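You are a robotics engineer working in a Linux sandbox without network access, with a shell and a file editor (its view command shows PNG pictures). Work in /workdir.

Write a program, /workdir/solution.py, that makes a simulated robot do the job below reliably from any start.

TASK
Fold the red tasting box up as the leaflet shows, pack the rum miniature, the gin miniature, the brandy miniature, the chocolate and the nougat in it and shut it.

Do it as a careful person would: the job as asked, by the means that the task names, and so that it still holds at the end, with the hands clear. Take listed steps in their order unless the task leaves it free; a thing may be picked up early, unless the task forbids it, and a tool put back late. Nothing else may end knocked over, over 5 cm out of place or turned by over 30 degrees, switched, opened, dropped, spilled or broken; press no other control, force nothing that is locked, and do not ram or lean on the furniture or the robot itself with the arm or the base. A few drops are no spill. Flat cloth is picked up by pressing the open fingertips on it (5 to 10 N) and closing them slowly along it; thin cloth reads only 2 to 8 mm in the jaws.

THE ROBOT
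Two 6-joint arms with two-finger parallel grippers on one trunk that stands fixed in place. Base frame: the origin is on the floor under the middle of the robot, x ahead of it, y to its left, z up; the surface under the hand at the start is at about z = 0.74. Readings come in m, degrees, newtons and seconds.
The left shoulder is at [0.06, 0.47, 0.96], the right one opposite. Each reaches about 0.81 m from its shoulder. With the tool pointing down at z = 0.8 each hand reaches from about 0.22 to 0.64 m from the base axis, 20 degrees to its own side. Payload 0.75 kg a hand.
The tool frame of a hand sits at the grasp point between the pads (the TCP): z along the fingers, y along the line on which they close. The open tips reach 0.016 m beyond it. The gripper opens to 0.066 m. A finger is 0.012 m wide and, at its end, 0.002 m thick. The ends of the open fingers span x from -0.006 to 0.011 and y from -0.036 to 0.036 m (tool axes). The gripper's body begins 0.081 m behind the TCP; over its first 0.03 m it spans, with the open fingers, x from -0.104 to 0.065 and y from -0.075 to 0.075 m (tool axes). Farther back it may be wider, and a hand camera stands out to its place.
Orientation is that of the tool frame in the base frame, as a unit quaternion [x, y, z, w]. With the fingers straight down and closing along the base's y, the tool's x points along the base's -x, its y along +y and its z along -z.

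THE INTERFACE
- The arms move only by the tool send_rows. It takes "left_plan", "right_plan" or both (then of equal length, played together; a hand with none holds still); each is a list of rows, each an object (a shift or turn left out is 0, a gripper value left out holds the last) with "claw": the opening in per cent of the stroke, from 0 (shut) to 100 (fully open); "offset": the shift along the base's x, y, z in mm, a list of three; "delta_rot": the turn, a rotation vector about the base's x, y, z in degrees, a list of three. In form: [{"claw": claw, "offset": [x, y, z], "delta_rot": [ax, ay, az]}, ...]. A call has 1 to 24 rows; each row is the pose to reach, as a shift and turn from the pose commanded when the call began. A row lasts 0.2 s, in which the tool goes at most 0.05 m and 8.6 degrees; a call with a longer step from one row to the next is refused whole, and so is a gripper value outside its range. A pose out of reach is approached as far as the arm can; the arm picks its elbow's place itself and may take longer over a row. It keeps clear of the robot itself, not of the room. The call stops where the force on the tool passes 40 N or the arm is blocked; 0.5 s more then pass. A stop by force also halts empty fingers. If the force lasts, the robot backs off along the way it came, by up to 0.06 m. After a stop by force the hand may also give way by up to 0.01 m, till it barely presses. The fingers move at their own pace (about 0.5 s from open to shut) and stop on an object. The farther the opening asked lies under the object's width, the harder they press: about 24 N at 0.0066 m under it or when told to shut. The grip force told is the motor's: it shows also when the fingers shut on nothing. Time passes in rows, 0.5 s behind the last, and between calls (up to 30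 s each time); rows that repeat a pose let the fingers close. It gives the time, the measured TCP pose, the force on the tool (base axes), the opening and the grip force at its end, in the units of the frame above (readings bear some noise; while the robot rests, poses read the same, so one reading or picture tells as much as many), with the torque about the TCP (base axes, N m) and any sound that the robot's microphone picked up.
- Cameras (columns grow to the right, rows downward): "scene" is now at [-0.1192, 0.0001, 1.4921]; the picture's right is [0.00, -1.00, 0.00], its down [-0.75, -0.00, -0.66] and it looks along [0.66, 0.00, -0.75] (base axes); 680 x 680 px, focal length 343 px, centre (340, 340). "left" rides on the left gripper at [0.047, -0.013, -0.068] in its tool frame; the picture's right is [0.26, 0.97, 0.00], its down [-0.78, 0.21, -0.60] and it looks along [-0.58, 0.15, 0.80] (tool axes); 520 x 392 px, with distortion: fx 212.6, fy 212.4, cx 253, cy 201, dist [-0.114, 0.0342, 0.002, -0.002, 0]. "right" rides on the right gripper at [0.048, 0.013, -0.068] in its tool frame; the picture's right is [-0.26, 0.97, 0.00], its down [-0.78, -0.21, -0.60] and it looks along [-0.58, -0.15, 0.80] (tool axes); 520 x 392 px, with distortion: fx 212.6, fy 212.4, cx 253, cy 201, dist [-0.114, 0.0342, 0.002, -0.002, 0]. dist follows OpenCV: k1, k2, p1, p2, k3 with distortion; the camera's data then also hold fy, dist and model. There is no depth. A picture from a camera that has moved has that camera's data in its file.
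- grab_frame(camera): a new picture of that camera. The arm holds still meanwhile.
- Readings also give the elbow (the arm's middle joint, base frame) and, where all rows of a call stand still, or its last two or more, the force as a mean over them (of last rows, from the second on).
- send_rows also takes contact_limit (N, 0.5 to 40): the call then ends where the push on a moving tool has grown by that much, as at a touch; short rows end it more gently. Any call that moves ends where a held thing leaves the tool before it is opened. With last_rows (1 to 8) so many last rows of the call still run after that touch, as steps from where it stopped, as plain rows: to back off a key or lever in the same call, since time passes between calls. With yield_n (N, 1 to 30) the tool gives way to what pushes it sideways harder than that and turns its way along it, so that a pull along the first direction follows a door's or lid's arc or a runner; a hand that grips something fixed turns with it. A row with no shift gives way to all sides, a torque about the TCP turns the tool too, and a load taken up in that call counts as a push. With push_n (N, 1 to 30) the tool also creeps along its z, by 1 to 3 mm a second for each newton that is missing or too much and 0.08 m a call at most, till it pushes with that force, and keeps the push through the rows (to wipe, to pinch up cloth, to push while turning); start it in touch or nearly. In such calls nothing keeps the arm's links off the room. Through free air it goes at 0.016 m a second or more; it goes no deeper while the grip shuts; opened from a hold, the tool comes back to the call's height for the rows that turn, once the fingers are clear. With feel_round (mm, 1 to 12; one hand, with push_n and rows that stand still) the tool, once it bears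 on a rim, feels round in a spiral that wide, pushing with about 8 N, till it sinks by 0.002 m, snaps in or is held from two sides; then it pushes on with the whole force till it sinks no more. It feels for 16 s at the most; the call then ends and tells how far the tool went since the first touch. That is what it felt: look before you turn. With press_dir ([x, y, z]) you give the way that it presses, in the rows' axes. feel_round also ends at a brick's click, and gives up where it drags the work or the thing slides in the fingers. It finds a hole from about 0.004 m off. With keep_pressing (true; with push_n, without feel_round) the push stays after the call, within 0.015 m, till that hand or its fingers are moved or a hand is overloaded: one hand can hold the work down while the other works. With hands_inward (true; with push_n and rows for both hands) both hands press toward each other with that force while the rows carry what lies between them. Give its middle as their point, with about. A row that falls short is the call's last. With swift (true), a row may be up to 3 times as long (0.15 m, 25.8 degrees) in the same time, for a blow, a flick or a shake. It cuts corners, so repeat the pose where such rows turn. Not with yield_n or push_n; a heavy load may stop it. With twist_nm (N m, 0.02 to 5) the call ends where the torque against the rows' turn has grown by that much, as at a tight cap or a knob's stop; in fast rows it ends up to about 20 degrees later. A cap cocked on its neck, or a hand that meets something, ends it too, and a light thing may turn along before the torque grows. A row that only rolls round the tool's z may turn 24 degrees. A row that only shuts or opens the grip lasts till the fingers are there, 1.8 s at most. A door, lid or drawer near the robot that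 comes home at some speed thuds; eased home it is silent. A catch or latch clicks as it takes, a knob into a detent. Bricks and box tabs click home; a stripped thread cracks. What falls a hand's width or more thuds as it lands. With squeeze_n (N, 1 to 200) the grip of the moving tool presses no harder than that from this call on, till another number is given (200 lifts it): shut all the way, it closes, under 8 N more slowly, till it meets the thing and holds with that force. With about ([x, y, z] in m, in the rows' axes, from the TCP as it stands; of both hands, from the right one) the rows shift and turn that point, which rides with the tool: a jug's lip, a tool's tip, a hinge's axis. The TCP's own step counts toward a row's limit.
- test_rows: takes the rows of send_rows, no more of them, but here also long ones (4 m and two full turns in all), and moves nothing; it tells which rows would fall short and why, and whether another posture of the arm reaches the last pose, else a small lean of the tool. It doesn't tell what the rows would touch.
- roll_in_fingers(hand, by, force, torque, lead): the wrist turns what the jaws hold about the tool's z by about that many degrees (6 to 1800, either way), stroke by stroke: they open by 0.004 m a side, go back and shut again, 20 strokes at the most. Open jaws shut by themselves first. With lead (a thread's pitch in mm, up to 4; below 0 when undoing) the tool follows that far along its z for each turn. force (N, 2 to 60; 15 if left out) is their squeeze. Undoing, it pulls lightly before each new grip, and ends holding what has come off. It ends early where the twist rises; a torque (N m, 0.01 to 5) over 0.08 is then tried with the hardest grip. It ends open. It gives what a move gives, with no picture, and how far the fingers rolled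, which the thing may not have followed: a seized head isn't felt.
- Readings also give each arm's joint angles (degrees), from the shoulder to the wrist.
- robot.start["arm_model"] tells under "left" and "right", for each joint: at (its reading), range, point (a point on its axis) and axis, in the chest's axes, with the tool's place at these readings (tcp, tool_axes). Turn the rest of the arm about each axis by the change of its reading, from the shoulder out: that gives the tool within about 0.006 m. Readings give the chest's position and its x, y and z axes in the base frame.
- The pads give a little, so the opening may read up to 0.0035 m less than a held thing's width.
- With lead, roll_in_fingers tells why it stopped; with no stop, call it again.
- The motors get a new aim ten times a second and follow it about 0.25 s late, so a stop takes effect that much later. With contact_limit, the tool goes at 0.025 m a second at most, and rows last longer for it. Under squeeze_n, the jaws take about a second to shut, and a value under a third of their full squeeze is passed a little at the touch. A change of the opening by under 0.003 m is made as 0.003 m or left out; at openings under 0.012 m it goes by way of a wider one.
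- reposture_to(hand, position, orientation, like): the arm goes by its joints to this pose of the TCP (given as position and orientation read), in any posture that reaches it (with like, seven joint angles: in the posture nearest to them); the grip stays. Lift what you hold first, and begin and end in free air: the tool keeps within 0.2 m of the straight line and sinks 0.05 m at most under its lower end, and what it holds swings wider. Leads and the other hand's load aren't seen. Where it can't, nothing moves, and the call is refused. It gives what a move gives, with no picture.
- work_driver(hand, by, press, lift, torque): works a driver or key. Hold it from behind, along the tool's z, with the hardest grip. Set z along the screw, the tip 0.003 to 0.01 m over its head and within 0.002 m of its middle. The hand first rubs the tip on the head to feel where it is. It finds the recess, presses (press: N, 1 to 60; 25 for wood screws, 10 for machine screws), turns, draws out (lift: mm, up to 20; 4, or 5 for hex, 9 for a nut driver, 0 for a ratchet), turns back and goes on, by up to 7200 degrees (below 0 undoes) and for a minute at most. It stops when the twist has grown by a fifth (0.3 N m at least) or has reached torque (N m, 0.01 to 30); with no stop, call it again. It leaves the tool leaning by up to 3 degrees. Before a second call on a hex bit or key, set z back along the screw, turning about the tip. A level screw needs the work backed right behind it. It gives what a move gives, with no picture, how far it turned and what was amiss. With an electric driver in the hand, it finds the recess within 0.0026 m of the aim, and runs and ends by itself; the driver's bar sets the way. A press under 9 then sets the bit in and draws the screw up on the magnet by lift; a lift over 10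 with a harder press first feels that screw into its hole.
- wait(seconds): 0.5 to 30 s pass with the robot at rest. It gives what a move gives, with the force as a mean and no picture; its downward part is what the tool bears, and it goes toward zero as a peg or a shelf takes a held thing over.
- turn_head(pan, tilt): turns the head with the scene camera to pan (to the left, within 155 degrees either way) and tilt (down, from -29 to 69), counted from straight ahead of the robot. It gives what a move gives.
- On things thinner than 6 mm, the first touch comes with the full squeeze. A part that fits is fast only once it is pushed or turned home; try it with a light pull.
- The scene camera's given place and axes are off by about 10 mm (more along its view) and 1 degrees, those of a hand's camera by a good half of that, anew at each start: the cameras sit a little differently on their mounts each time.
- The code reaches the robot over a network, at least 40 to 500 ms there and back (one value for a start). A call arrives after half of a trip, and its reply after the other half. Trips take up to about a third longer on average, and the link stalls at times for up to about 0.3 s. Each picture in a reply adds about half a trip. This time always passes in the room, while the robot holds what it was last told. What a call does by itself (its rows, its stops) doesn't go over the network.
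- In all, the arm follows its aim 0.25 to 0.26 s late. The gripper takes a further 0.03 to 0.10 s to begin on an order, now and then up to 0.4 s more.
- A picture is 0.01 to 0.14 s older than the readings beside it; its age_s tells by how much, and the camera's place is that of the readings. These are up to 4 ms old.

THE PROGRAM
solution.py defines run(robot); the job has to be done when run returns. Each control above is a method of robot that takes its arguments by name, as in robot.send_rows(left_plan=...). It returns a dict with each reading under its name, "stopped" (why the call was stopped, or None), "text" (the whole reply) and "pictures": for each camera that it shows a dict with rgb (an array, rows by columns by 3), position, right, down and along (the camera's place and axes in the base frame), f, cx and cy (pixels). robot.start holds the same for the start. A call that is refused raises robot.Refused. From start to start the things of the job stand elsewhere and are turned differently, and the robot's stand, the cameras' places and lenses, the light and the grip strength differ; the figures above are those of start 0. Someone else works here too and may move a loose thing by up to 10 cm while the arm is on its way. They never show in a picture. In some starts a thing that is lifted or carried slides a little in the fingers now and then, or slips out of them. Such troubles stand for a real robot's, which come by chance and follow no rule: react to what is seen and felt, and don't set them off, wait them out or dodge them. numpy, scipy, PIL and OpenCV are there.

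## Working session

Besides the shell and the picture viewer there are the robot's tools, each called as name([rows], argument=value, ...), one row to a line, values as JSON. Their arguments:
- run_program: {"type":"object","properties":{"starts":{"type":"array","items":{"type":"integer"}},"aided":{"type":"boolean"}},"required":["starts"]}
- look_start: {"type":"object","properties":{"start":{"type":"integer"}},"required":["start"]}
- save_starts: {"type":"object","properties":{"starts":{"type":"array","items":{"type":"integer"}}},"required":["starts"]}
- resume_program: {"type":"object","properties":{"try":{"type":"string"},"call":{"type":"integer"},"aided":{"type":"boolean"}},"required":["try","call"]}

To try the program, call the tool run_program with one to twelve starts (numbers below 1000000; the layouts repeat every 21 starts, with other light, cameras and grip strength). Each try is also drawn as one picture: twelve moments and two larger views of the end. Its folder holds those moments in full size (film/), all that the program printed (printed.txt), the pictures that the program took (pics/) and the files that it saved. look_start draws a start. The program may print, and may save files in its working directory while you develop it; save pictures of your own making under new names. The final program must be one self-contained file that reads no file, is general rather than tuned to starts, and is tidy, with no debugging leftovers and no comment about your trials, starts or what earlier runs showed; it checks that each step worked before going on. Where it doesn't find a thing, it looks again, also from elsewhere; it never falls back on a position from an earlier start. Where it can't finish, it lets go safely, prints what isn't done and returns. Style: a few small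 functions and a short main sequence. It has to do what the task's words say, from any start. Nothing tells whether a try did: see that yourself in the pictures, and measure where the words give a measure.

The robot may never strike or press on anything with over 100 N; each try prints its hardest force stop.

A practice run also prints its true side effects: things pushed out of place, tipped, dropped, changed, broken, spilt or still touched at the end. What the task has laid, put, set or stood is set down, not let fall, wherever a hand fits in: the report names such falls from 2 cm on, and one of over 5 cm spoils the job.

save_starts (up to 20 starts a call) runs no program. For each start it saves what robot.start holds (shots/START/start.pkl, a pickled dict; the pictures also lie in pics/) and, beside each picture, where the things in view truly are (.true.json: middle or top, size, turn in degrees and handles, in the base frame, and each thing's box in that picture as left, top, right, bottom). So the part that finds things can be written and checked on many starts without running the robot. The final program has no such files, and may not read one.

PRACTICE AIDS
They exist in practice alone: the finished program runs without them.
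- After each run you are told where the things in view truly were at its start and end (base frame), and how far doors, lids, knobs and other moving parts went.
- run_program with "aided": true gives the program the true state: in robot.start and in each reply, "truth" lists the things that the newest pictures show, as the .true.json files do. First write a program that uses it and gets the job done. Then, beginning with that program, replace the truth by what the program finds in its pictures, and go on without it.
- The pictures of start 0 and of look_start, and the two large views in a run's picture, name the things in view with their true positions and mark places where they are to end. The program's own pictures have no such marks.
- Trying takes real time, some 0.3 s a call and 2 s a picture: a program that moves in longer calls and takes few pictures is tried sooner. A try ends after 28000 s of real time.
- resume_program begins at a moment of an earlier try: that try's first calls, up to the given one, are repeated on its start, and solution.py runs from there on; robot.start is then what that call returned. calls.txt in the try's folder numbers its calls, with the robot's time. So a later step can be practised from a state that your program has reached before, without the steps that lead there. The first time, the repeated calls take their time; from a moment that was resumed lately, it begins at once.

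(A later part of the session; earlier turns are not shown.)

View /workdir/v/all0.png

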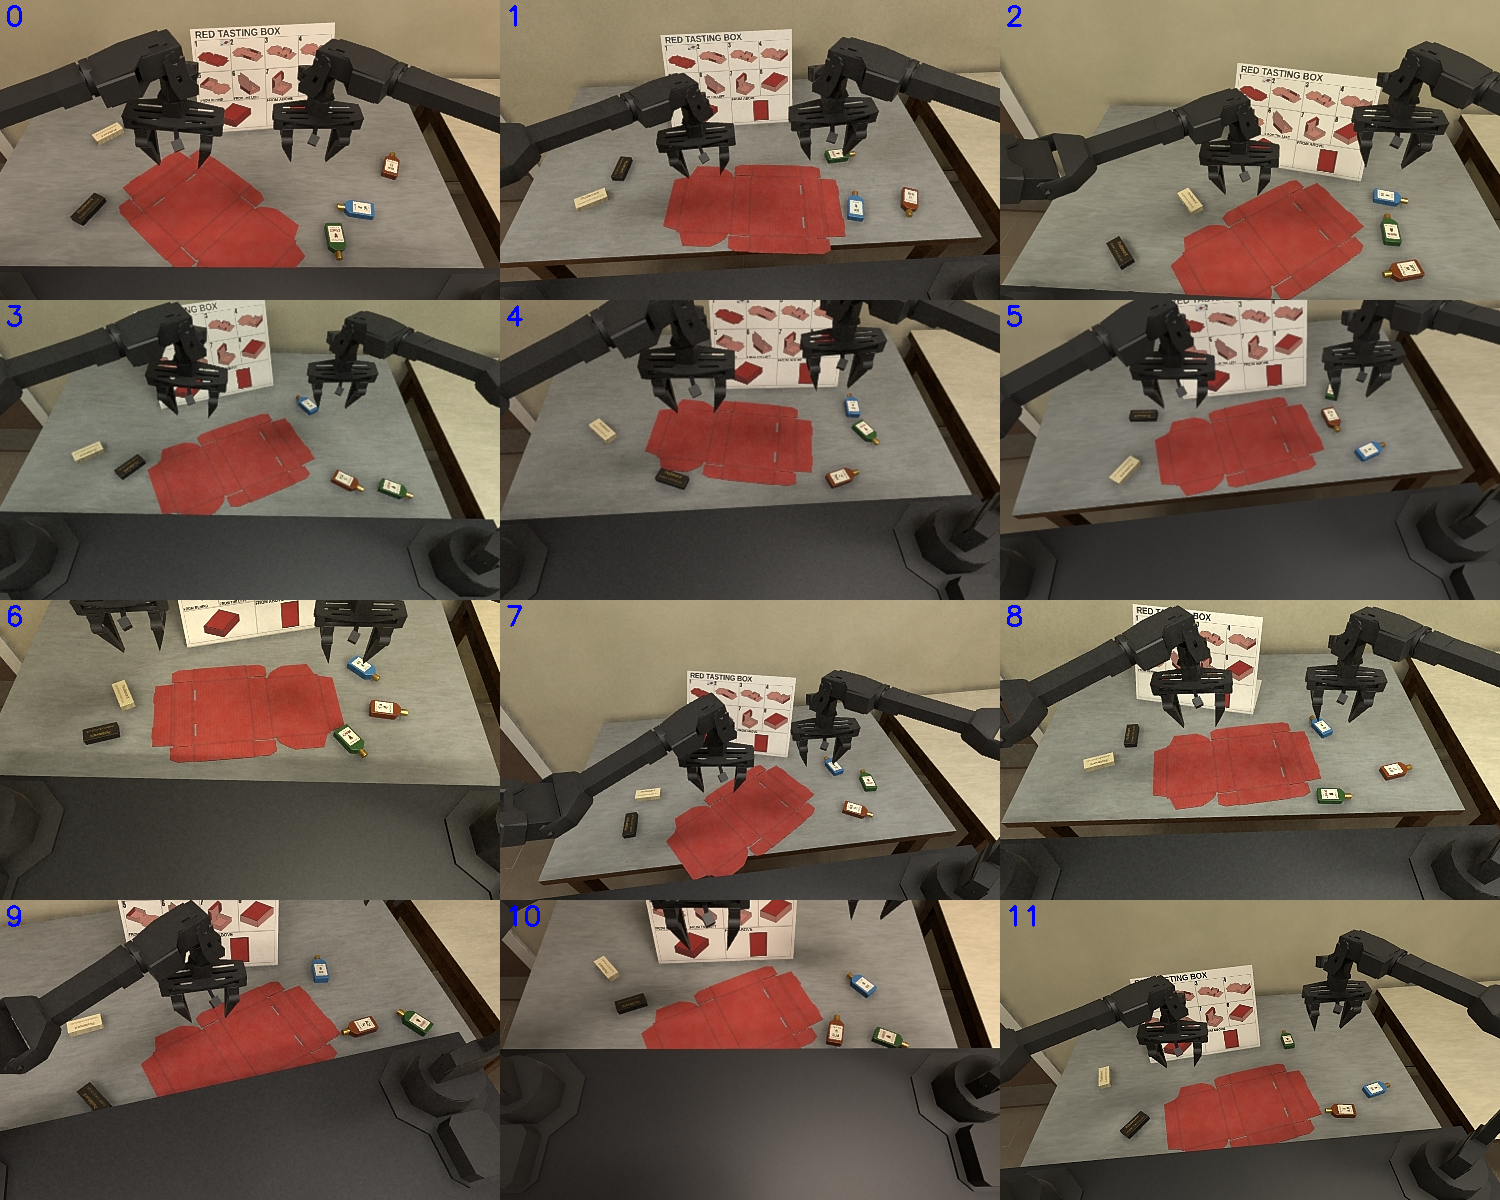

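View /workdir/v/all1.png

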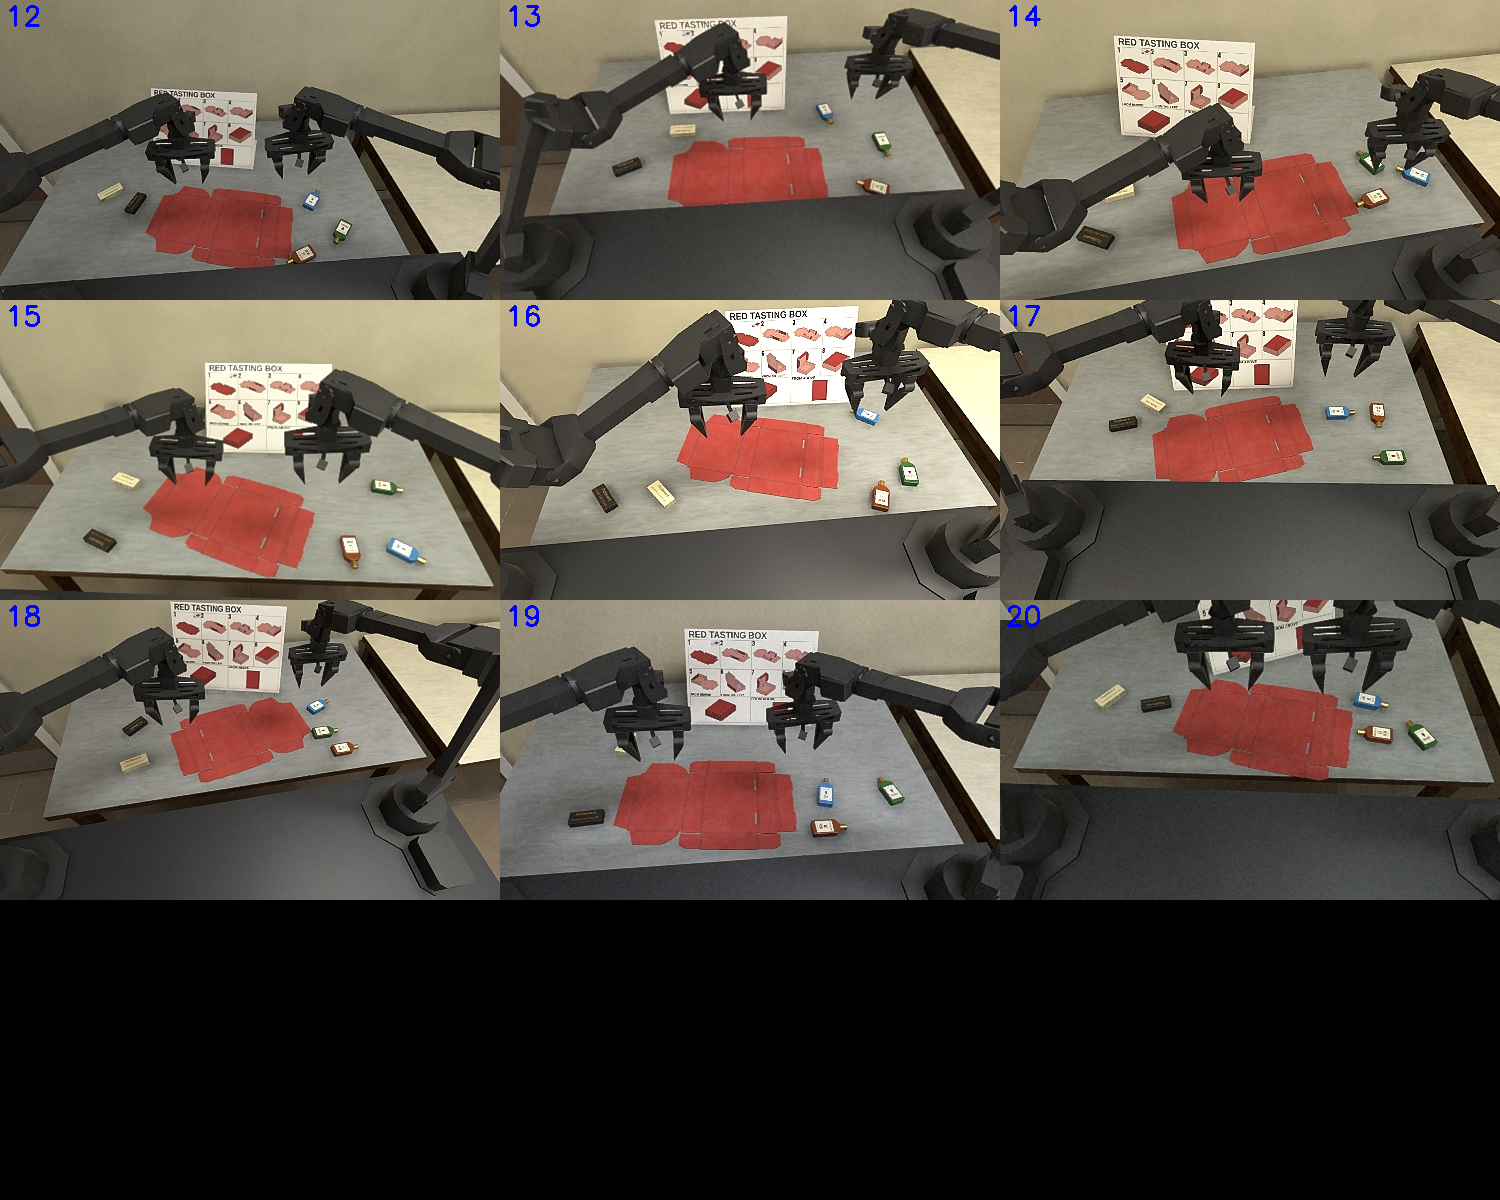

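View /workdir/v/s0.png

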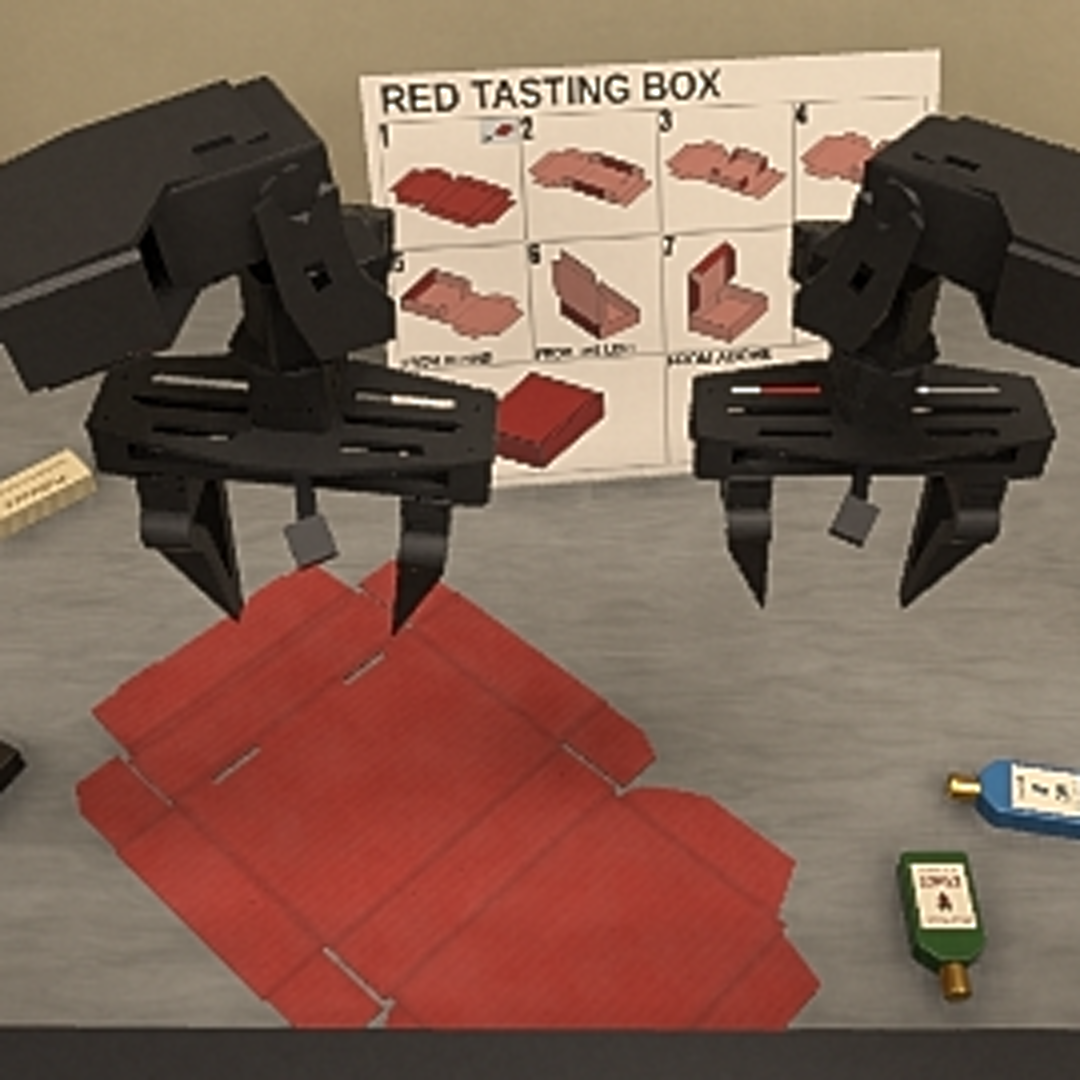

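```bash
cd /workdir; python3 -c "
import json,pickle,numpy as np
for s in range(21):
    d=pickle.load(open(f'shots/{s}/start.pkl','rb'))
    T={}
    for c in ['scene','left','right']:
        for t in json.load(open(f'shots/{s}/pics/000_{c}.true.json'))['things']: T[t['name']]=t
    b=T['red tasting box']
    print(s,b['centre'],b['size'],b['yaw'],T.get('red tasting box inside',{}).get('size'),'head',d['head pan, tilt'],np.round(d['pictures']['scene']['position'],3),d['pictures']['scene']['f'], d['chest position'])
    print('    ',[(n[:4],T[n]['centre'][:2],T[n]['yaw']) for n in ['rum miniature','gin miniature','brandy miniature','chocolate','nougat'] if n in T])
    if s in (1,4,19):
        a=np.radians(b['yaw']);R=np.array([[np.cos(a),-np.sin(a),0],[np.sin(a),np.cos(a),0],[0,0,1]]);c=np.array(b['centre'])
        for n,t in T.items():
            if 'pivot' in t: print('        ',n,'c',np.round((np.array(t['centre'])-c)@R,3),'piv',np.round((np.array(t['pivot'])-c)@R,3),'ax',np.round(np.array(t['axis'])@R,2),'h',[np.round((np.array(h)-c)@R,3) for h in t.get('handles',[])],t['now'],t['shut_open'])
            elif 'box' not in n or 'inside' in n: print('        ',t)
"
```

```text
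0 [0.395, 0.125, 0.741] [0.203, 0.153, 0.003] 137.0 [0.176, 0.116] head [0.1, 49.0] [-0.119  0.     1.492] 343.1 [0.0001, 0.0, 0.9598]
     [('rum ', [0.529, -0.433], -111.0), ('gin ', [0.375, -0.299], -10.0), ('bran', [0.282, -0.233], 91.0), ('choc', [0.371, 0.387], -27.0), ('noug', [0.645, 0.408], 132.0)]
1 [0.404, -0.103, 0.741] [0.203, 0.153, 0.003] -5.0 [0.176, 0.116] head [-2.4, 48.4] [-0.118 -0.004  1.493] 325.9 [-0.0001, 0.0, 0.9601]
     [('rum ', [0.382, -0.471], 68.0), ('gin ', [0.382, -0.318], -104.0), ('bran', [0.574, -0.323], -174.0), ('choc', [0.561, 0.359], 172.0), ('noug', [0.446, 0.422], -64.0)]
         {'name': 'rum miniature', 'centre': [0.382, -0.471, 0.75], 'size': [0.042, 0.093, 0.02], 'yaw': 68.0, 'tilt': 0, 'foot_top_z': [0.74, 0.76], 'box': [108, 133, 139, 181]}
         {'name': 'red tasting box inside', 'top': [0.404, -0.101, 0.743], 'size': [0.176, 0.116], 'yaw': -5.0}
         {'name': 'gin miniature', 'centre': [0.382, -0.318, 0.75], 'size': [0.042, 0.093, 0.02], 'yaw': -104.0, 'tilt': 0, 'foot_top_z': [0.74, 0.76], 'box': [175, 114, 207, 167]}
         {'name': 'brandy miniature', 'centre': [0.574, -0.323, 0.75], 'size': [0.042, 0.093, 0.02], 'yaw': -174.0, 'tilt': 0, 'foot_top_z': [0.74, 0.76], 'box': [202, 207, 244, 230]}
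         {'name': 'chocolate', 'centre': [0.561, 0.359, 0.749], 'size': [0.085, 0.036, 0.019], 'yaw': 172.0, 'tilt': 0, 'foot_top_z': [0.74, 0.759]}
         {'name': 'nougat', 'centre': [0.446, 0.422, 0.749], 'size': [0.085, 0.036, 0.019], 'yaw': -64.0, 'tilt': 0, 'foot_top_z': [0.74, 0.759]}
         red tasting box left lid wing c [-0.115  0.201  0.   ] piv [-0.097  0.197  0.   ] ax [0. 1. 0.] h [array([-0.128,  0.212,  0.   ])] 0.0 [90.0, 0.0]
         red tasting box lid c [0.001 0.197 0.   ] piv [0.    0.124 0.   ] ax [ 1. -0.  0.] h [] 0.0 [90.0, 0.0]
         red tasting box left back ear c [-0.125  0.101  0.   ] piv [-0.126  0.074  0.   ] ax [ 1. -0.  0.] h [array([-0.115,  0.121,  0.   ])] 0.0 [90.0, 0.0]
         red tasting box back wall c [0.    0.101 0.   ] piv [0.    0.077 0.   ] ax [ 1. -0.  0.] h [] -0.0 [90.0, 0.0]
         red tasting box lid flap c [0.001 0.287 0.   ] piv [0.001 0.268 0.   ] ax [ 1. -0.  0.] h [array([0.001, 0.3  , 0.   ])] 0.0 [90.0, 0.0]
         red tasting box left side c [-0.127  0.001  0.   ] piv [-0.101  0.001  0.   ] ax [0. 1. 0.] h [] 0.0 [90.0, 0.0]
         red tasting box right lid wing c [0.116 0.199 0.   ] piv [0.097 0.196 0.   ] ax [-0. -1.  0.] h [array([0.13, 0.21, 0.  ])] 0.0 [90.0, 0.0]
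         red tasting box left front ear c [-0.127 -0.101  0.   ] piv [-0.127 -0.072  0.   ] ax [-1.  0.  0.] h [array([-0.117, -0.125,  0.   ])] -0.0 [90.0, 0.0]
         red tasting box front wall c [-0.001 -0.1    0.   ] piv [-0.001 -0.076  0.   ] ax [-1.  0.  0.] h [] -0.0 [90.0, 0.0]
2 [0.405, -0.064, 0.741] [0.203, 0.153, 0.003] 36.0 [0.176, 0.116] head [2.3, 45.5] [-0.116  0.004  1.498] 339.3 [0.0, 0.0, 0.9601]
     [('rum ', [0.299, -0.328], 13.0), ('gin ', [0.529, -0.354], 169.0), ('bran', [0.421, -0.328], -94.0), ('choc', [0.315, 0.365], -138.0), ('noug', [0.49, 0.219], -141.0)]
3 [0.428, -0.013, 0.741] [0.203, 0.153, 0.003] 26.0 [0.176, 0.116] head [1.1, 55.4] [-0.127  0.002  1.483] 294.6 [0.0001, -0.0, 0.9599]
     [('rum ', [0.328, -0.3], 148.0), ('gin ', [0.655, -0.208], -54.0), ('bran', [0.304, -0.435], 155.0), ('choc', [0.37, 0.347], 138.0), ('noug', [0.421, 0.486], 125.0)]
4 [0.442, -0.086, 0.741] [0.203, 0.153, 0.003] -10.0 [0.176, 0.116] head [-5.0, 57.9] [-0.13  -0.007  1.479] 306.3 [0.0003, 0.0, 0.96]
     [('rum ', [0.293, -0.326], -163.0), ('gin ', [0.56, -0.417], -96.0), ('bran', [0.441, -0.436], 119.0), ('choc', [0.313, 0.145], -113.0), ('noug', [0.491, 0.36], -136.0)]
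         {'name': 'rum miniature', 'centre': [0.293, -0.326, 0.75], 'size': [0.042, 0.093, 0.02], 'yaw': -163.0, 'tilt': 0, 'foot_top_z': [0.74, 0.76], 'box': [165, 29, 225, 85]}
         {'name': 'red tasting box inside', 'top': [0.442, -0.084, 0.743], 'size': [0.176, 0.116], 'yaw': -10.0}
         {'name': 'gin miniature', 'centre': [0.56, -0.417, 0.75], 'size': [0.042, 0.093, 0.02], 'yaw': -96.0, 'tilt': 0, 'foot_top_z': [0.74, 0.76], 'box': [184, 189, 212, 228]}
         {'name': 'brandy miniature', 'centre': [0.441, -0.436, 0.75], 'size': [0.042, 0.093, 0.02], 'yaw': 119.0, 'tilt': 0, 'foot_top_z': [0.74, 0.76], 'box': [146, 143, 195, 182]}
         {'name': 'chocolate', 'centre': [0.313, 0.145, 0.749], 'size': [0.085, 0.036, 0.019], 'yaw': -113.0, 'tilt': 0, 'foot_top_z': [0.74, 0.759]}
         {'name': 'nougat', 'centre': [0.491, 0.36, 0.749], 'size': [0.085, 0.036, 0.019], 'yaw': -136.0, 'tilt': 0, 'foot_top_z': [0.74, 0.759]}
         red tasting box inner wall c [-0.    -0.154  0.   ] piv [-0.    -0.131  0.   ] ax [-0.99 -0.    0.  ] h [array([-0.   , -0.171,  0.   ])] -0.0 [90.0, 0.0]
         red tasting box wall top c [ 0.    -0.128  0.   ] piv [-0.    -0.124  0.   ] ax [-0.99 -0.    0.  ] h [] -0.0 [90.0, 0.0]
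         red tasting box front wall c [-0.001 -0.101  0.   ] piv [ 0.    -0.076  0.   ] ax [-0.99 -0.    0.  ] h [] -0.0 [90.0, 0.0]
         red tasting box left front ear c [-0.125 -0.102  0.   ] piv [-0.126 -0.073  0.   ] ax [-0.99 -0.    0.  ] h [array([-0.116, -0.125,  0.   ])] -0.0 [90.0, 0.0]
         red tasting box left back ear c [-0.125  0.101  0.   ] piv [-0.127  0.073  0.   ] ax [0.99 0.   0.  ] h [array([-0.116,  0.121,  0.   ])] 0.0 [90.0, 0.0]
         red tasting box left side c [-0.126  0.     0.   ] piv [-0.102  0.     0.   ] ax [-0.    0.99  0.  ] h [] 0.0 [90.0, 0.0]
         red tasting box left lid wing c [-0.115  0.2    0.   ] piv [-0.097  0.197  0.   ] ax [-0.    0.99  0.  ] h [array([-0.129,  0.211,  0.   ])] 0.0 [90.0, 0.0]
         red tasting box right front ear c [ 0.126 -0.102  0.   ] piv [ 0.127 -0.073  0.   ] ax [-0.99 -0.    0.  ] h [array([ 0.122, -0.125,  0.   ])] -0.0 [90.0, 0.0]
         red tasting box back wall c [0.    0.102 0.   ] piv [-0.     0.077  0.   ] ax [0.99 0.   0.  ] h [] -0.0 [90.0, 0.0]
5 [0.446, -0.106, 0.741] [0.203, 0.153, 0.003] 9.0 [0.176, 0.116] head [-7.2, 56.7] [-0.129 -0.01   1.481] 301.2 [-0.0002, 0.0, 0.96]
     [('rum ', [0.483, -0.345], 98.0), ('gin ', [0.356, -0.429], -160.0), ('bran', [0.618, -0.385], -114.0), ('choc', [0.573, 0.247], 84.0), ('noug', [0.37, 0.284], 143.0)]
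6 [0.426, 0.088, 0.741] [0.203, 0.153, 0.003] -173.0 [0.176, 0.116] head [2.7, 62.6] [-0.136  0.003  1.473] 349.3 [0.0001, 0.0002, 0.9599]
     [('rum ', [0.426, -0.34], 172.0), ('gin ', [0.563, -0.296], 135.0), ('bran', [0.327, -0.238], 126.0), ('choc', [0.341, 0.385], 107.0), ('noug', [0.463, 0.353], -152.0)]
7 [0.452, -0.078, 0.741] [0.203, 0.153, 0.003] 33.0 [0.176, 0.116] head [-7.7, 45.2] [-0.116 -0.012  1.498] 280.0 [0.0001, 0.0001, 0.9599]
     [('rum ', [0.375, -0.397], 150.0), ('gin ', [0.593, -0.382], -75.0), ('bran', [0.502, -0.48], -93.0), ('choc', [0.421, 0.341], 3.0), ('noug', [0.542, 0.3], -89.0)]
8 [0.461, -0.058, 0.741] [0.203, 0.153, 0.003] 7.0 [0.176, 0.116] head [-1.7, 53.8] [-0.125 -0.002  1.485] 315.8 [0.0, -0.0001, 0.9601]
     [('rum ', [0.403, -0.472], -166.0), ('gin ', [0.594, -0.274], -63.0), ('bran', [0.32, -0.268], 177.0), ('choc', [0.566, 0.335], 4.0), ('noug', [0.46, 0.41], 108.0)]
9 [0.33, -0.185, 0.741] [0.203, 0.153, 0.003] 17.0 [0.176, 0.116] head [-13.9, 61.8] [-0.137 -0.017  1.474] 336.3 [-0.0001, -0.0001, 0.9599]
     [('rum ', [0.291, -0.429], 5.0), ('gin ', [0.514, -0.401], -101.0), ('bran', [0.279, -0.581], -58.0), ('choc', [0.246, 0.242], 32.0), ('noug', [0.466, 0.258], 96.0)]
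10 [0.33, -0.012, 0.741] [0.203, 0.153, 0.003] 25.0 [0.176, 0.116] head [-0.3, 66.2] [-0.142 -0.     1.469] 291.3 [0.0001, -0.0, 0.9601]
     [('rum ', [0.278, -0.242], -102.0), ('gin ', [0.437, -0.333], -48.0), ('bran', [0.246, -0.389], 156.0), ('choc', [0.367, 0.34], 111.0), ('noug', [0.496, 0.434], 41.0)]
11 [0.367, -0.079, 0.741] [0.203, 0.153, 0.003] 10.0 [0.176, 0.116] head [-5.4, 49.4] [-0.12  -0.008  1.492] 274.3 [0.0001, -0.0001, 0.96]
     [('rum ', [0.306, -0.328], -7.0), ('gin ', [0.379, -0.48], -165.0), ('bran', [0.652, -0.219], -85.0), ('choc', [0.321, 0.316], -39.0), ('noug', [0.526, 0.458], 14.0)]
12 [0.37, 0.004, 0.741] [0.203, 0.153, 0.003] -13.0 [0.176, 0.116] head [-3.6, 44.6] [-0.115 -0.006  1.499] 259.2 [0.0, 0.0001, 0.96]
     [('rum ', [0.236, -0.177], 20.0), ('gin ', [0.453, -0.271], -128.0), ('bran', [0.309, -0.329], 50.0), ('choc', [0.486, 0.378], -20.0), ('noug', [0.544, 0.483], 127.0)]
13 [0.316, -0.079, 0.741] [0.203, 0.153, 0.003] -2.0 [0.176, 0.116] head [-4.9, 57.7] [-0.13  -0.007  1.479] 274.4 [0.0001, 0.0, 0.96]
     [('rum ', [0.243, -0.39], -27.0), ('gin ', [0.549, -0.314], 102.0), ('bran', [0.399, -0.473], 94.0), ('choc', [0.368, 0.368], -67.0), ('noug', [0.507, 0.199], 90.0)]
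14 [0.39, -0.223, 0.741] [0.203, 0.153, 0.003] 4.0 [0.176, 0.116] head [-10.4, 48.6] [-0.12  -0.016  1.493] 333.9 [-0.0002, 0.0002, 0.9602]
     [('rum ', [0.336, -0.451], 12.0), ('gin ', [0.401, -0.609], -43.0), ('bran', [0.472, -0.503], -70.0), ('choc', [0.351, 0.28], 62.0), ('noug', [0.485, 0.234], 99.0)]
15 [0.449, 0.041, 0.741] [0.203, 0.153, 0.003] -20.0 [0.176, 0.116] head [1.4, 45.0] [-0.115  0.002  1.498] 319.9 [0.0001, 0.0002, 0.96]
     [('rum ', [0.347, -0.237], 92.0), ('gin ', [0.349, -0.382], 147.0), ('bran', [0.579, -0.391], 169.0), ('choc', [0.357, 0.44], 67.0), ('noug', [0.579, 0.437], -112.0)]
16 [0.455, -0.156, 0.741] [0.203, 0.153, 0.003] -16.0 [0.176, 0.116] head [-5.4, 53.8] [-0.125 -0.008  1.485] 299.7 [-0.0001, -0.0, 0.96]
     [('rum ', [0.277, -0.412], -112.0), ('gin ', [0.589, -0.465], -39.0), ('bran', [0.348, -0.518], -102.0), ('choc', [0.341, 0.352], -146.0), ('noug', [0.338, 0.195], -142.0)]
17 [0.387, 0.015, 0.741] [0.203, 0.153, 0.003] 14.0 [0.176, 0.116] head [1.3, 61.7] [-0.135  0.002  1.474] 283.6 [-0.0001, 0.0001, 0.9601]
     [('rum ', [0.467, -0.399], 84.0), ('gin ', [0.477, -0.279], -178.0), ('bran', [0.305, -0.4], 1.0), ('choc', [0.425, 0.433], -76.0), ('noug', [0.51, 0.347], 57.0)]
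18 [0.47, -0.046, 0.741] [0.203, 0.153, 0.003] -169.0 [0.176, 0.116] head [-10.9, 57.0] [-0.13  -0.015  1.48 ] 264.2 [-0.0001, -0.0, 0.96]
     [('rum ', [0.347, -0.45], -178.0), ('gin ', [0.566, -0.428], -156.0), ('bran', [0.432, -0.408], -180.0), ('choc', [0.582, 0.268], 130.0), ('noug', [0.414, 0.263], -73.0)]
19 [0.399, -0.024, 0.741] [0.203, 0.153, 0.003] -4.0 [0.176, 0.116] head [-4.5, 50.0] [-0.12  -0.007  1.491] 324.9 [0.0, -0.0, 0.96]
     [('rum ', [0.287, -0.279], 180.0), ('gin ', [0.404, -0.297], -104.0), ('bran', [0.397, -0.482], -76.0), ('choc', [0.364, 0.359], -86.0), ('noug', [0.636, 0.298], -16.0)]
         {'name': 'rum miniature', 'centre': [0.287, -0.279, 0.75], 'size': [0.042, 0.093, 0.02], 'yaw': 180.0, 'tilt': 0, 'foot_top_z': [0.74, 0.76], 'box': [128, -4, 214, 55]}
         {'name': 'red tasting box inside', 'top': [0.399, -0.022, 0.743], 'size': [0.176, 0.116], 'yaw': -4.0}
         {'name': 'gin miniature', 'centre': [0.404, -0.297, 0.75], 'size': [0.042, 0.093, 0.02], 'yaw': -104.0, 'tilt': 0, 'foot_top_z': [0.74, 0.76], 'box': [166, 92, 207, 160]}
         {'name': 'brandy miniature', 'centre': [0.397, -0.482, 0.75], 'size': [0.042, 0.093, 0.02], 'yaw': -76.0, 'tilt': 0, 'foot_top_z': [0.74, 0.76], 'box': [48, 115, 111, 175]}
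         {'name': 'chocolate', 'centre': [0.364, 0.359, 0.749], 'size': [0.085, 0.036, 0.019], 'yaw': -86.0, 'tilt': 0, 'foot_top_z': [0.74, 0.759]}
         {'name': 'nougat', 'centre': [0.636, 0.298, 0.749], 'size': [0.085, 0.036, 0.019], 'yaw': -16.0, 'tilt': 0, 'foot_top_z': [0.74, 0.759]}
         red tasting box inner wall c [-0.002 -0.155  0.   ] piv [-0.002 -0.131  0.   ] ax [-1.    0.01  0.  ] h [array([-0.002, -0.171,  0.   ])] 0.0 [90.0, 0.0]
         red tasting box wall top c [-0.001 -0.128  0.   ] piv [-0.001 -0.124  0.   ] ax [-1.    0.01  0.  ] h [] -0.0 [90.0, 0.0]
         red tasting box front wall c [-0.001 -0.1    0.   ] piv [-0.001 -0.076  0.   ] ax [-1.    0.01  0.  ] h [] -0.0 [90.0, 0.0]
         red tasting box left front ear c [-0.127 -0.101  0.   ] piv [-0.127 -0.072  0.   ] ax [-1.    0.01  0.  ] h [array([-0.118, -0.125,  0.   ])] -0.0 [90.0, 0.0]
         red tasting box right front ear c [ 0.125 -0.104  0.   ] piv [ 0.125 -0.074  0.   ] ax [-1.    0.01  0.  ] h [array([ 0.12 , -0.126,  0.   ])] -0.0 [90.0, 0.0]
         red tasting box left back ear c [-0.125  0.102  0.   ] piv [-0.126  0.074  0.   ] ax [ 1.   -0.01  0.  ] h [array([-0.116,  0.122,  0.   ])] 0.0 [90.0, 0.0]
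         red tasting box left lid wing c [-0.114  0.201  0.   ] piv [-0.096  0.198  0.   ] ax [0.01 1.   0.  ] h [array([-0.128,  0.212,  0.   ])] 0.0 [90.0, 0.0]
         red tasting box back wall c [-0.     0.101  0.   ] piv [-0.     0.077  0.   ] ax [ 1.   -0.01  0.  ] h [] -0.0 [90.0, 0.0]
         red tasting box lid c [0.001 0.197 0.   ] piv [0.    0.124 0.   ] ax [ 1.   -0.01  0.  ] h [] 0.0 [90.0, 0.0]
20 [0.426, -0.053, 0.741] [0.203, 0.153, 0.003] -11.0 [0.176, 0.116] head [2.2, 60.6] [-0.134  0.003  1.476] 325.9 [0.0, -0.0002, 0.9601]
     [('rum ', [0.404, -0.294], -9.0), ('gin ', [0.518, -0.3], 165.0), ('bran', [0.407, -0.413], -62.0), ('choc', [0.494, 0.326], 105.0), ('noug', [0.517, 0.468], -39.0)]
```

```bash
cd /workdir; cat > solution.py <<'EOF'
import numpy as np, pickle
from scipy.spatial.transform import Rotation as Rot

def run(robot):
    r = robot.start
    print([m for m in dir(robot) if not m.startswith('__')])
    cmd = {h: [np.array(r[h+'_position']), Rot.from_quat(r[h+'_orientation'])] for h in ('left','right')}
    def go(h, p, R, claw=None, **kw):
        p0, R0 = cmd[h]
        d = (np.array(p)-p0)*1000; rv = np.degrees((R*R0.inv()).as_rotvec())
        n = int(max(np.linalg.norm(d)/40, np.linalg.norm(rv)/8))+1
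        rows = [dict(offset=list(d*(i+1)/n), delta_rot=list(rv*(i+1)/n)) for i in range(n)]
        if claw is not None:
            for w in rows: w['claw']=claw
        o = robot.send_rows(**{h+'_plan': rows}, **kw)
        cmd[h] = [np.array(p), R]
        print(o['text']); print(list(o.keys()), list(o['pictures'].keys()))
        return o
    D = Rot.from_quat([0,1,0,0])
    go('right', [0.33,-0.4,1.0], D)
    go('left', [0.33,0.4,1.0], D)
    robot.grab_frame(camera='scene')
    R = Rot.from_euler('y', -40, degrees=True)*D
    for p in ([0.58,0.0,0.92],[0.64,0.08,0.95],[0.64,-0.02,0.95],[0.64,-0.12,0.95],[0.62,-0.12,0.87],[0.62,-0.02,0.87],[0.62,0.08,0.87],[0.5,0.08,0.9]):
        go('left', p, R)
        o=robot.grab_frame(camera='left')
    print(o['text'])
    go('left', [0.40,0.12,0.9], Rot.from_euler('y', 25, degrees=True)*D)
    robot.grab_frame(camera='left')
EOF
```

```text
(no output)
```

run_program(starts=[0], aided=true)

```text
start 0: the program ran to its end; ended at 24 s after 21 calls; force stops 0; side effects: none; picture: runs/003_start0/film.png
truly, at the start (base frame, m): red tasting box middle [0.395, 0.125, 0.741], turned 137.0 degrees; rum miniature middle [0.529, -0.433, 0.75], turned -111.0 degrees; red tasting box inside top [0.394, 0.123, 0.743], turned 137.0 degrees; gin miniature middle [0.375, -0.299, 0.75], turned -10.0 degrees; brandy miniature middle [0.282, -0.233, 0.75], turned 91.0 degrees; chocolate middle [0.371, 0.387, 0.749], turned -27.0 degrees; nougat middle [0.645, 0.408, 0.749], turned 132.0 degrees; red tasting box left lid wing middle [0.345, -0.1, 0.741], turned to 0.0 degrees (shut 90.0, open 0.0); red tasting box lid middle [0.262, -0.02, 0.741], turned to -0.0 degrees (shut 90.0, open 0.0); red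 tasting box lid flap middle [0.201, -0.087, 0.741], turned to 0.0 degrees (shut 90.0, open 0.0); red tasting box left back ear middle [0.42, -0.034, 0.741], turned to 0.0 degrees (shut 90.0, open 0.0); red tasting box right back ear middle [0.235, 0.136, 0.741], turned to 0.0 degrees (shut 90.0, open 0.0); red tasting box back wall middle [0.327, 0.05, 0.741], turned to -0.0 degrees (shut 90.0, open 0.0); red tasting box right side middle [0.302, 0.21, 0.741], turned to 0.0 degrees (shut 90.0, open 0.0); red tasting box right lid wing middle [0.175, 0.056, 0.741], turned to 0.0 degrees (shut 90.0, open 0.0); red tasting box left side middle [0.488, 0.04, 0.741], turned to 0.0 degrees (shut 90.0, open 0.0)
truly, at the end (base frame, m): red tasting box middle [0.395, 0.125, 0.741], turned 137.0 degrees; rum miniature middle [0.529, -0.433, 0.75], turned -111.0 degrees; red tasting box inside top [0.394, 0.123, 0.743], turned 137.0 degrees; gin miniature middle [0.375, -0.299, 0.75], turned -10.0 degrees; brandy miniature middle [0.282, -0.233, 0.75], turned 91.0 degrees; chocolate middle [0.371, 0.387, 0.749], turned -27.0 degrees; nougat middle [0.645, 0.408, 0.749], turned 132.0 degrees; red tasting box right front ear middle [0.372, 0.285, 0.741], turned to -0.0 degrees (shut 90.0, open 0.0); red tasting box right side middle [0.302, 0.21, 0.741], turned to 0.0 degrees (shut 90.0, open 0.0); red tasting box inner wall middle [0.5, 0.239, 0.741], turned to -0.0 degrees (shut 90.0, open 0.0); red tasting box wall top middle [0.482, 0.219, 0.741], turned to -0.0 degrees (shut 90.0, open 0.0); red tasting box front wall middle [0.463, 0.199, 0.741], turned to -0.0 degrees (shut 90.0, open 0.0); red tasting box right back ear middle [0.235, 0.136, 0.741], turned to 0.0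 degrees (shut 90.0, open 0.0); red tasting box left front ear middle [0.557, 0.115, 0.741], turned to -0.0 degrees (shut 90.0, open 0.0); red tasting box back wall middle [0.327, 0.05, 0.741], turned to -0.0 degrees (shut 90.0, open 0.0); red tasting box left side middle [0.488, 0.04, 0.741], turned to 0.0 degrees (shut 90.0, open 0.0)
truly, parts that move: red tasting box left lid wing turns from 90 (shut) to 0 (open) degrees: 0 at the start, 0 to 0 on the way, 0 at the end; red tasting box lid turns from 90 (shut) to 0 (open) degrees: -0 at the start, -0 to -0 on the way, -0 at the end; red tasting box lid flap turns from 90 (shut) to 0 (open) degrees: 0 at the start, 0 to 0 on the way, 0 at the end; red tasting box left back ear turns from 90 (shut) to 0 (open) degrees: 0 at the start, 0 to 0 on the way, 0 at the end; red tasting box right back ear turns from 90 (shut) to 0 (open) degrees: 0 at the start, 0 to 0 on the way, 0 at the end; red tasting box back wall turns from 90 (shut) to 0 (open) degrees: -0 at the start, -0 to -0 on the way, -0 at the end; red tasting box right side turns from 90 (shut) to 0 (open) degrees: 0 at the start, 0 to 0 on the way, 0 at the end; red tasting box right lid wing turns from 90 (shut) to 0 (open) degrees: 0 at the start, 0 to 0 on the way, 0 at the end
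47, -0.003, 0.322]
left_wrist_force: [3.7, -1.9, -1.6]
left_wrist_torque: [-0.05, 0.02, -0.03]
left_grip_width: 0.0659
left_grasp_force: 0.0
left_joint angles: [30.6, 12.0, 0.0, 115.7, -45.1, 25.4, 66.9]
left_elbow: [0.1641, 0.4087, 1.2411]
right_position: [0.3287, -0.4001, 1.0041]
right_orientation: [0.003, 1.0, 0.004, -0.004]
right_wrist_force: [2.1, 0.7, 0.5]
right_wrist_torque: [0.0, 0.05, -0.02]
right_grip_width: 0.0659
right_grasp_force: 0.0
right_joint angles: [14.2, -14.0, 0.0, 115.8, 0.6, 78.6, 14.3]
right_elbow: [0.0459, -0.4741, 1.2649]
left joints allow a turn about the tool's z of: [240.0, -110.0]
chest position: [0.0001, 0.0, 0.9598]
chest axes: [[1.0, 0.0, 0.0], [0.0, 1.0, 0.0], [0.0, 0.0, 1.0]]
head pan, tilt: [0.1, 49.0]
['stopped', 'text', 't', 'left_position', 'left_orientation', 'left_wrist_force', 'left_wrist_torque', 'left_grip_width', 'left_grasp_force', 'left_joint angles', 'left_elbow', 'right_position', 'right_orientation', 'right_wrist_force', 'right_wrist_torque', 'right_grip_width', 'right_grasp_force', 'right_joint angles', 'right_elbow', "left joints allow a turn about the tool's z of", 'chest position', 'chest axes', 'head pan, tilt', 'truth', 'pictures'] []
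taken
t: 23.9
left_position: [0.3849, 0.3248, 0.906]
left_orientation: [-0.005, 0.973, -0.006, -0.232]
left_wrist_force: [-4.7, 1.3, -1.2]
left_wrist_torque: [0.03, -0.05, 0.07]
left_grip_width: 0.0659
left_grasp_force: 0.0
left_joint angles: [19.0, 22.3, 0.0, 93.6, 9.2, 89.5, 17.3]
left_elbow: [0.2199, 0.4151, 1.215]
right_position: [0.3286, -0.4002, 1.0041]
right_orientation: [0.003, 1.0, 0.004, -0.004]
right_wrist_force: [1.5, 0.5, -0.8]
right_wrist_torque: [-0.03, 0.03, -0.02]
right_grip_width: 0.0659
right_grasp_force: 0.0
right_joint angles: [14.2, -14.0, 0.0, 115.8, 0.6, 78.6, 14.3]
right_elbow: [0.0459, -0.4741, 1.2649]
left joints allow a turn about the tool's z of: [190.0, -150.0]
chest position: [0.0001, 0.0, 0.9598]
chest axes: [[1.0, 0.0, 0.0], [0.0, 1.0, 0.0], [0.0, 0.0, 1.0]]
head pan, tilt: [0.1, 49.0]
['stopped', 'text', 't', 'left_position', 'left_orientation', 'left_wrist_force', 'left_wrist_torque', 'left_grip_width', 'left_grasp_force', 'left_joint angles', 'left_elbow', 'right_position', 'right_orientation', 'right_wrist_force', 'right_wrist_torque', 'right_grip_width', 'right_grasp_force', 'right_joint angles', 'right_elbow', "left joints allow a turn about the tool's z of", 'chest position', 'chest axes', 'head pan, tilt', 'truth', 'pictures'] []
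```

```bash
cd /workdir; ls runs/003_start0 runs/003_start0/*/; cat runs/003_start0/calls.txt; grep -E "^(left_position|left_orientation|stopp|\[|.*short|.*reach)" runs/003_start0/printed.txt | cut -c1-250 | grep -v "'stopped', 'text'"; head -30 runs/003_start0/printed.txt
```

```text
runs/003_start0:
calls.txt
film
film.png
pics
printed.txt
solution.py

runs/003_start0/film/:
00_0s.png
01_0s.png
02_5s.png
03_5s.png
04_10s.png
05_10s.png
06_17s.png
07_17s.png
08_24s.png
09_24s.png
10_24s.png
11_24s.png

runs/003_start0/pics/:
000_left.json
000_left.png
000_right.json
000_right.png
000_scene.json
000_scene.png
003_scene.json
003_scene.png
005_left.json
005_left.png
008_left.json
008_left.png
010_left.json
010_left.png
012_left.json
012_left.png
014_left.json
014_left.png
017_left.json
017_left.png
019_left.json
019_left.png
021_left.json
021_left.png
024_left.json
024_left.png
1 2.1 s send_rows
2 4.5 s send_rows
3 4.8 s grab_frame
4 8.4 s send_rows
5 8.7 s grab_frame
6 10.4 s send_rows
7 10.7 s grab_frame
8 11.9 s send_rows
9 12.2 s grab_frame
10 13.4 s send_rows
11 13.6 s grab_frame
12 15.2 s send_rows
13 15.4 s grab_frame
14 17.1 s send_rows
15 17.4 s grab_frame
16 18.9 s send_rows
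17 19.2 s grab_frame
18 20.9 s send_rows
19 21.1 s grab_frame
20 23.9 s send_rows
21 24.1 s grab_frame
['Refused', '_answer', '_n', 'start']
left_position: [0.2733, 0.0956, 1.0517]
left_orientation: [0.002, 1.0, 0.011, -0.007]
left_position: [0.3286, 0.399, 1.0034]
left_orientation: [0.0, 1.0, -0.006, -0.005]
left_position: [0.5687, 0.0189, 0.9113]
left_orientation: [0.005, 0.947, 0.003, 0.32]
left hand out of reach, approached as far as the arm can: row 12 (row 12: joint 2 at its end (1 is at the shoulder); short by 0.019 m and 2.0 degrees)
left_position: [0.629, 0.0985, 0.93]
left_orientation: [0.005, 0.949, 0.004, 0.316]
left_position: [0.628, 0.0867, 0.9464]
left_orientation: [0.003, 0.946, -0.001, 0.323]
left hand out of reach, approached as far as the arm can: row 1 (row 1: the arm is stretched; short by 0.022 m and 0.0 degrees)
left_position: [0.6285, 0.0863, 0.946]
left_orientation: [0.002, 0.946, -0.001, 0.324]
left hand out of reach, approached as far as the arm can: row 1 (row 1: the arm is stretched; short by 0.032 m and 0.0 degrees)
left_position: [0.6058, 0.0884, 0.8527]
left_orientation: [0.006, 0.948, 0.003, 0.317]
left_position: [0.6035, 0.187, 0.8569]
left_orientation: [0.002, 0.949, 0.0, 0.317]
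left_position: [0.6049, 0.2847, 0.861]
left_orientation: [0.002, 0.948, -0.001, 0.317]
left_position: [0.49, 0.2865, 0.8993]
left_orientation: [0.003, 0.947, -0.003, 0.322]
left_position: [0.3849, 0.3248, 0.906]
left_orientation: [-0.005, 0.973, -0.006, -0.232]
['Refused', '_answer', '_n', 'start']
t: 2.1
left_position: [0.2733, 0.0956, 1.0517]
left_orientation: [0.002, 1.0, 0.011, -0.007]
left_wrist_force: [-1.4, 1.3, -0.5]
left_wrist_torque: [-0.03, -0.07, 0.0]
left_grip_width: 0.0659
left_grasp_force: 0.0
left_joint angles: [60.3, 15.3, 0.0, 71.3, 0.1, 94.9, 60.0]
left_elbow: [0.1279, 0.3512, 1.2342]
right_position: [0.3301, -0.3994, 1.0051]
right_orientation: [0.003, 1.0, 0.004, -0.003]
right_wrist_force: [3.0, 0.3, 0.9]
right_wrist_torque: [-0.03, 0.06, -0.02]
right_grip_width: 0.0659
right_grasp_force: 0.1
right_joint angles: [14.3, -13.8, 0.0, 115.4, 0.5, 78.6, 14.4]
right_elbow: [0.0469, -0.473, 1.266]
right joints allow a turn about the tool's z of: [160.0, -180.0]
chest position: [0.0001, 0.0, 0.9598]
chest axes: [[1.0, 0.0, 0.0], [0.0, 1.0, 0.0], [0.0, 0.0, 1.0]]
head pan, tilt: [0.1, 49.0]
['stopped', 'text', 't', 'left_position', 'left_orientation', 'left_wrist_force', 'left_wrist_torque', 'left_grip_width', 'left_grasp_force', 'left_joint angles', 'left_elbow', 'right_position', 'right_orientation', 'right_wrist_force', 'right_wrist_torque', 'right_grip_width', 'right_grasp_force', 'right_joint angles', 'right_elbow', "right joints allow a turn about the tool's z of", 'chest position', 'chest axes', 'head pan, tilt', 'truth', 'pictures'] []
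t: 4.5
left_position: [0.3286, 0.399, 1.0034]
left_orientation: [0.0, 1.0, -0.006, -0.005]
left_wrist_force: [5.2, 0.0, 0.9]
left_wrist_torque: [0.0, 0.04, 0.06]
left_grip_width: 0.0659
left_grasp_force: 0.0
```

View /workdir/runs/003_start0/film.png

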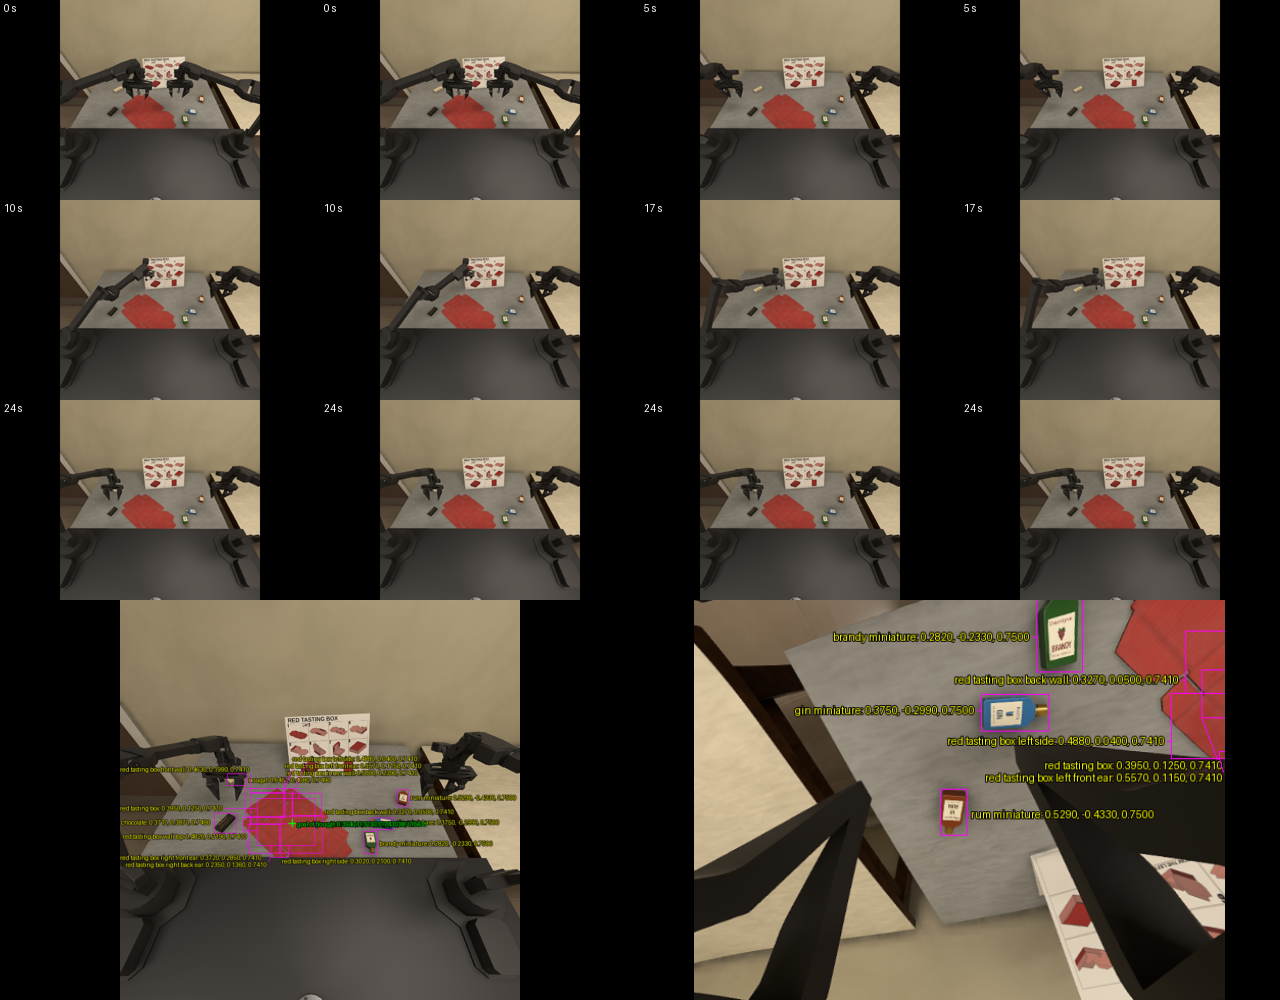

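```bash
cd /workdir; python3 -c "
import cv2, numpy as np
ims=[cv2.imread(f'runs/003_start0/pics/{n:03d}_left.png')[::-1,::-1] for n in (5,8,10,14)]
ims=[cv2.resize(i,None,fx=1.8,fy=1.8,interpolation=cv2.INTER_CUBIC) for i in ims]
cv2.imwrite('v/a.png',np.vstack([np.hstack(ims[:2]),np.hstack(ims[2:])]))
"
```

```text
(no output)
```

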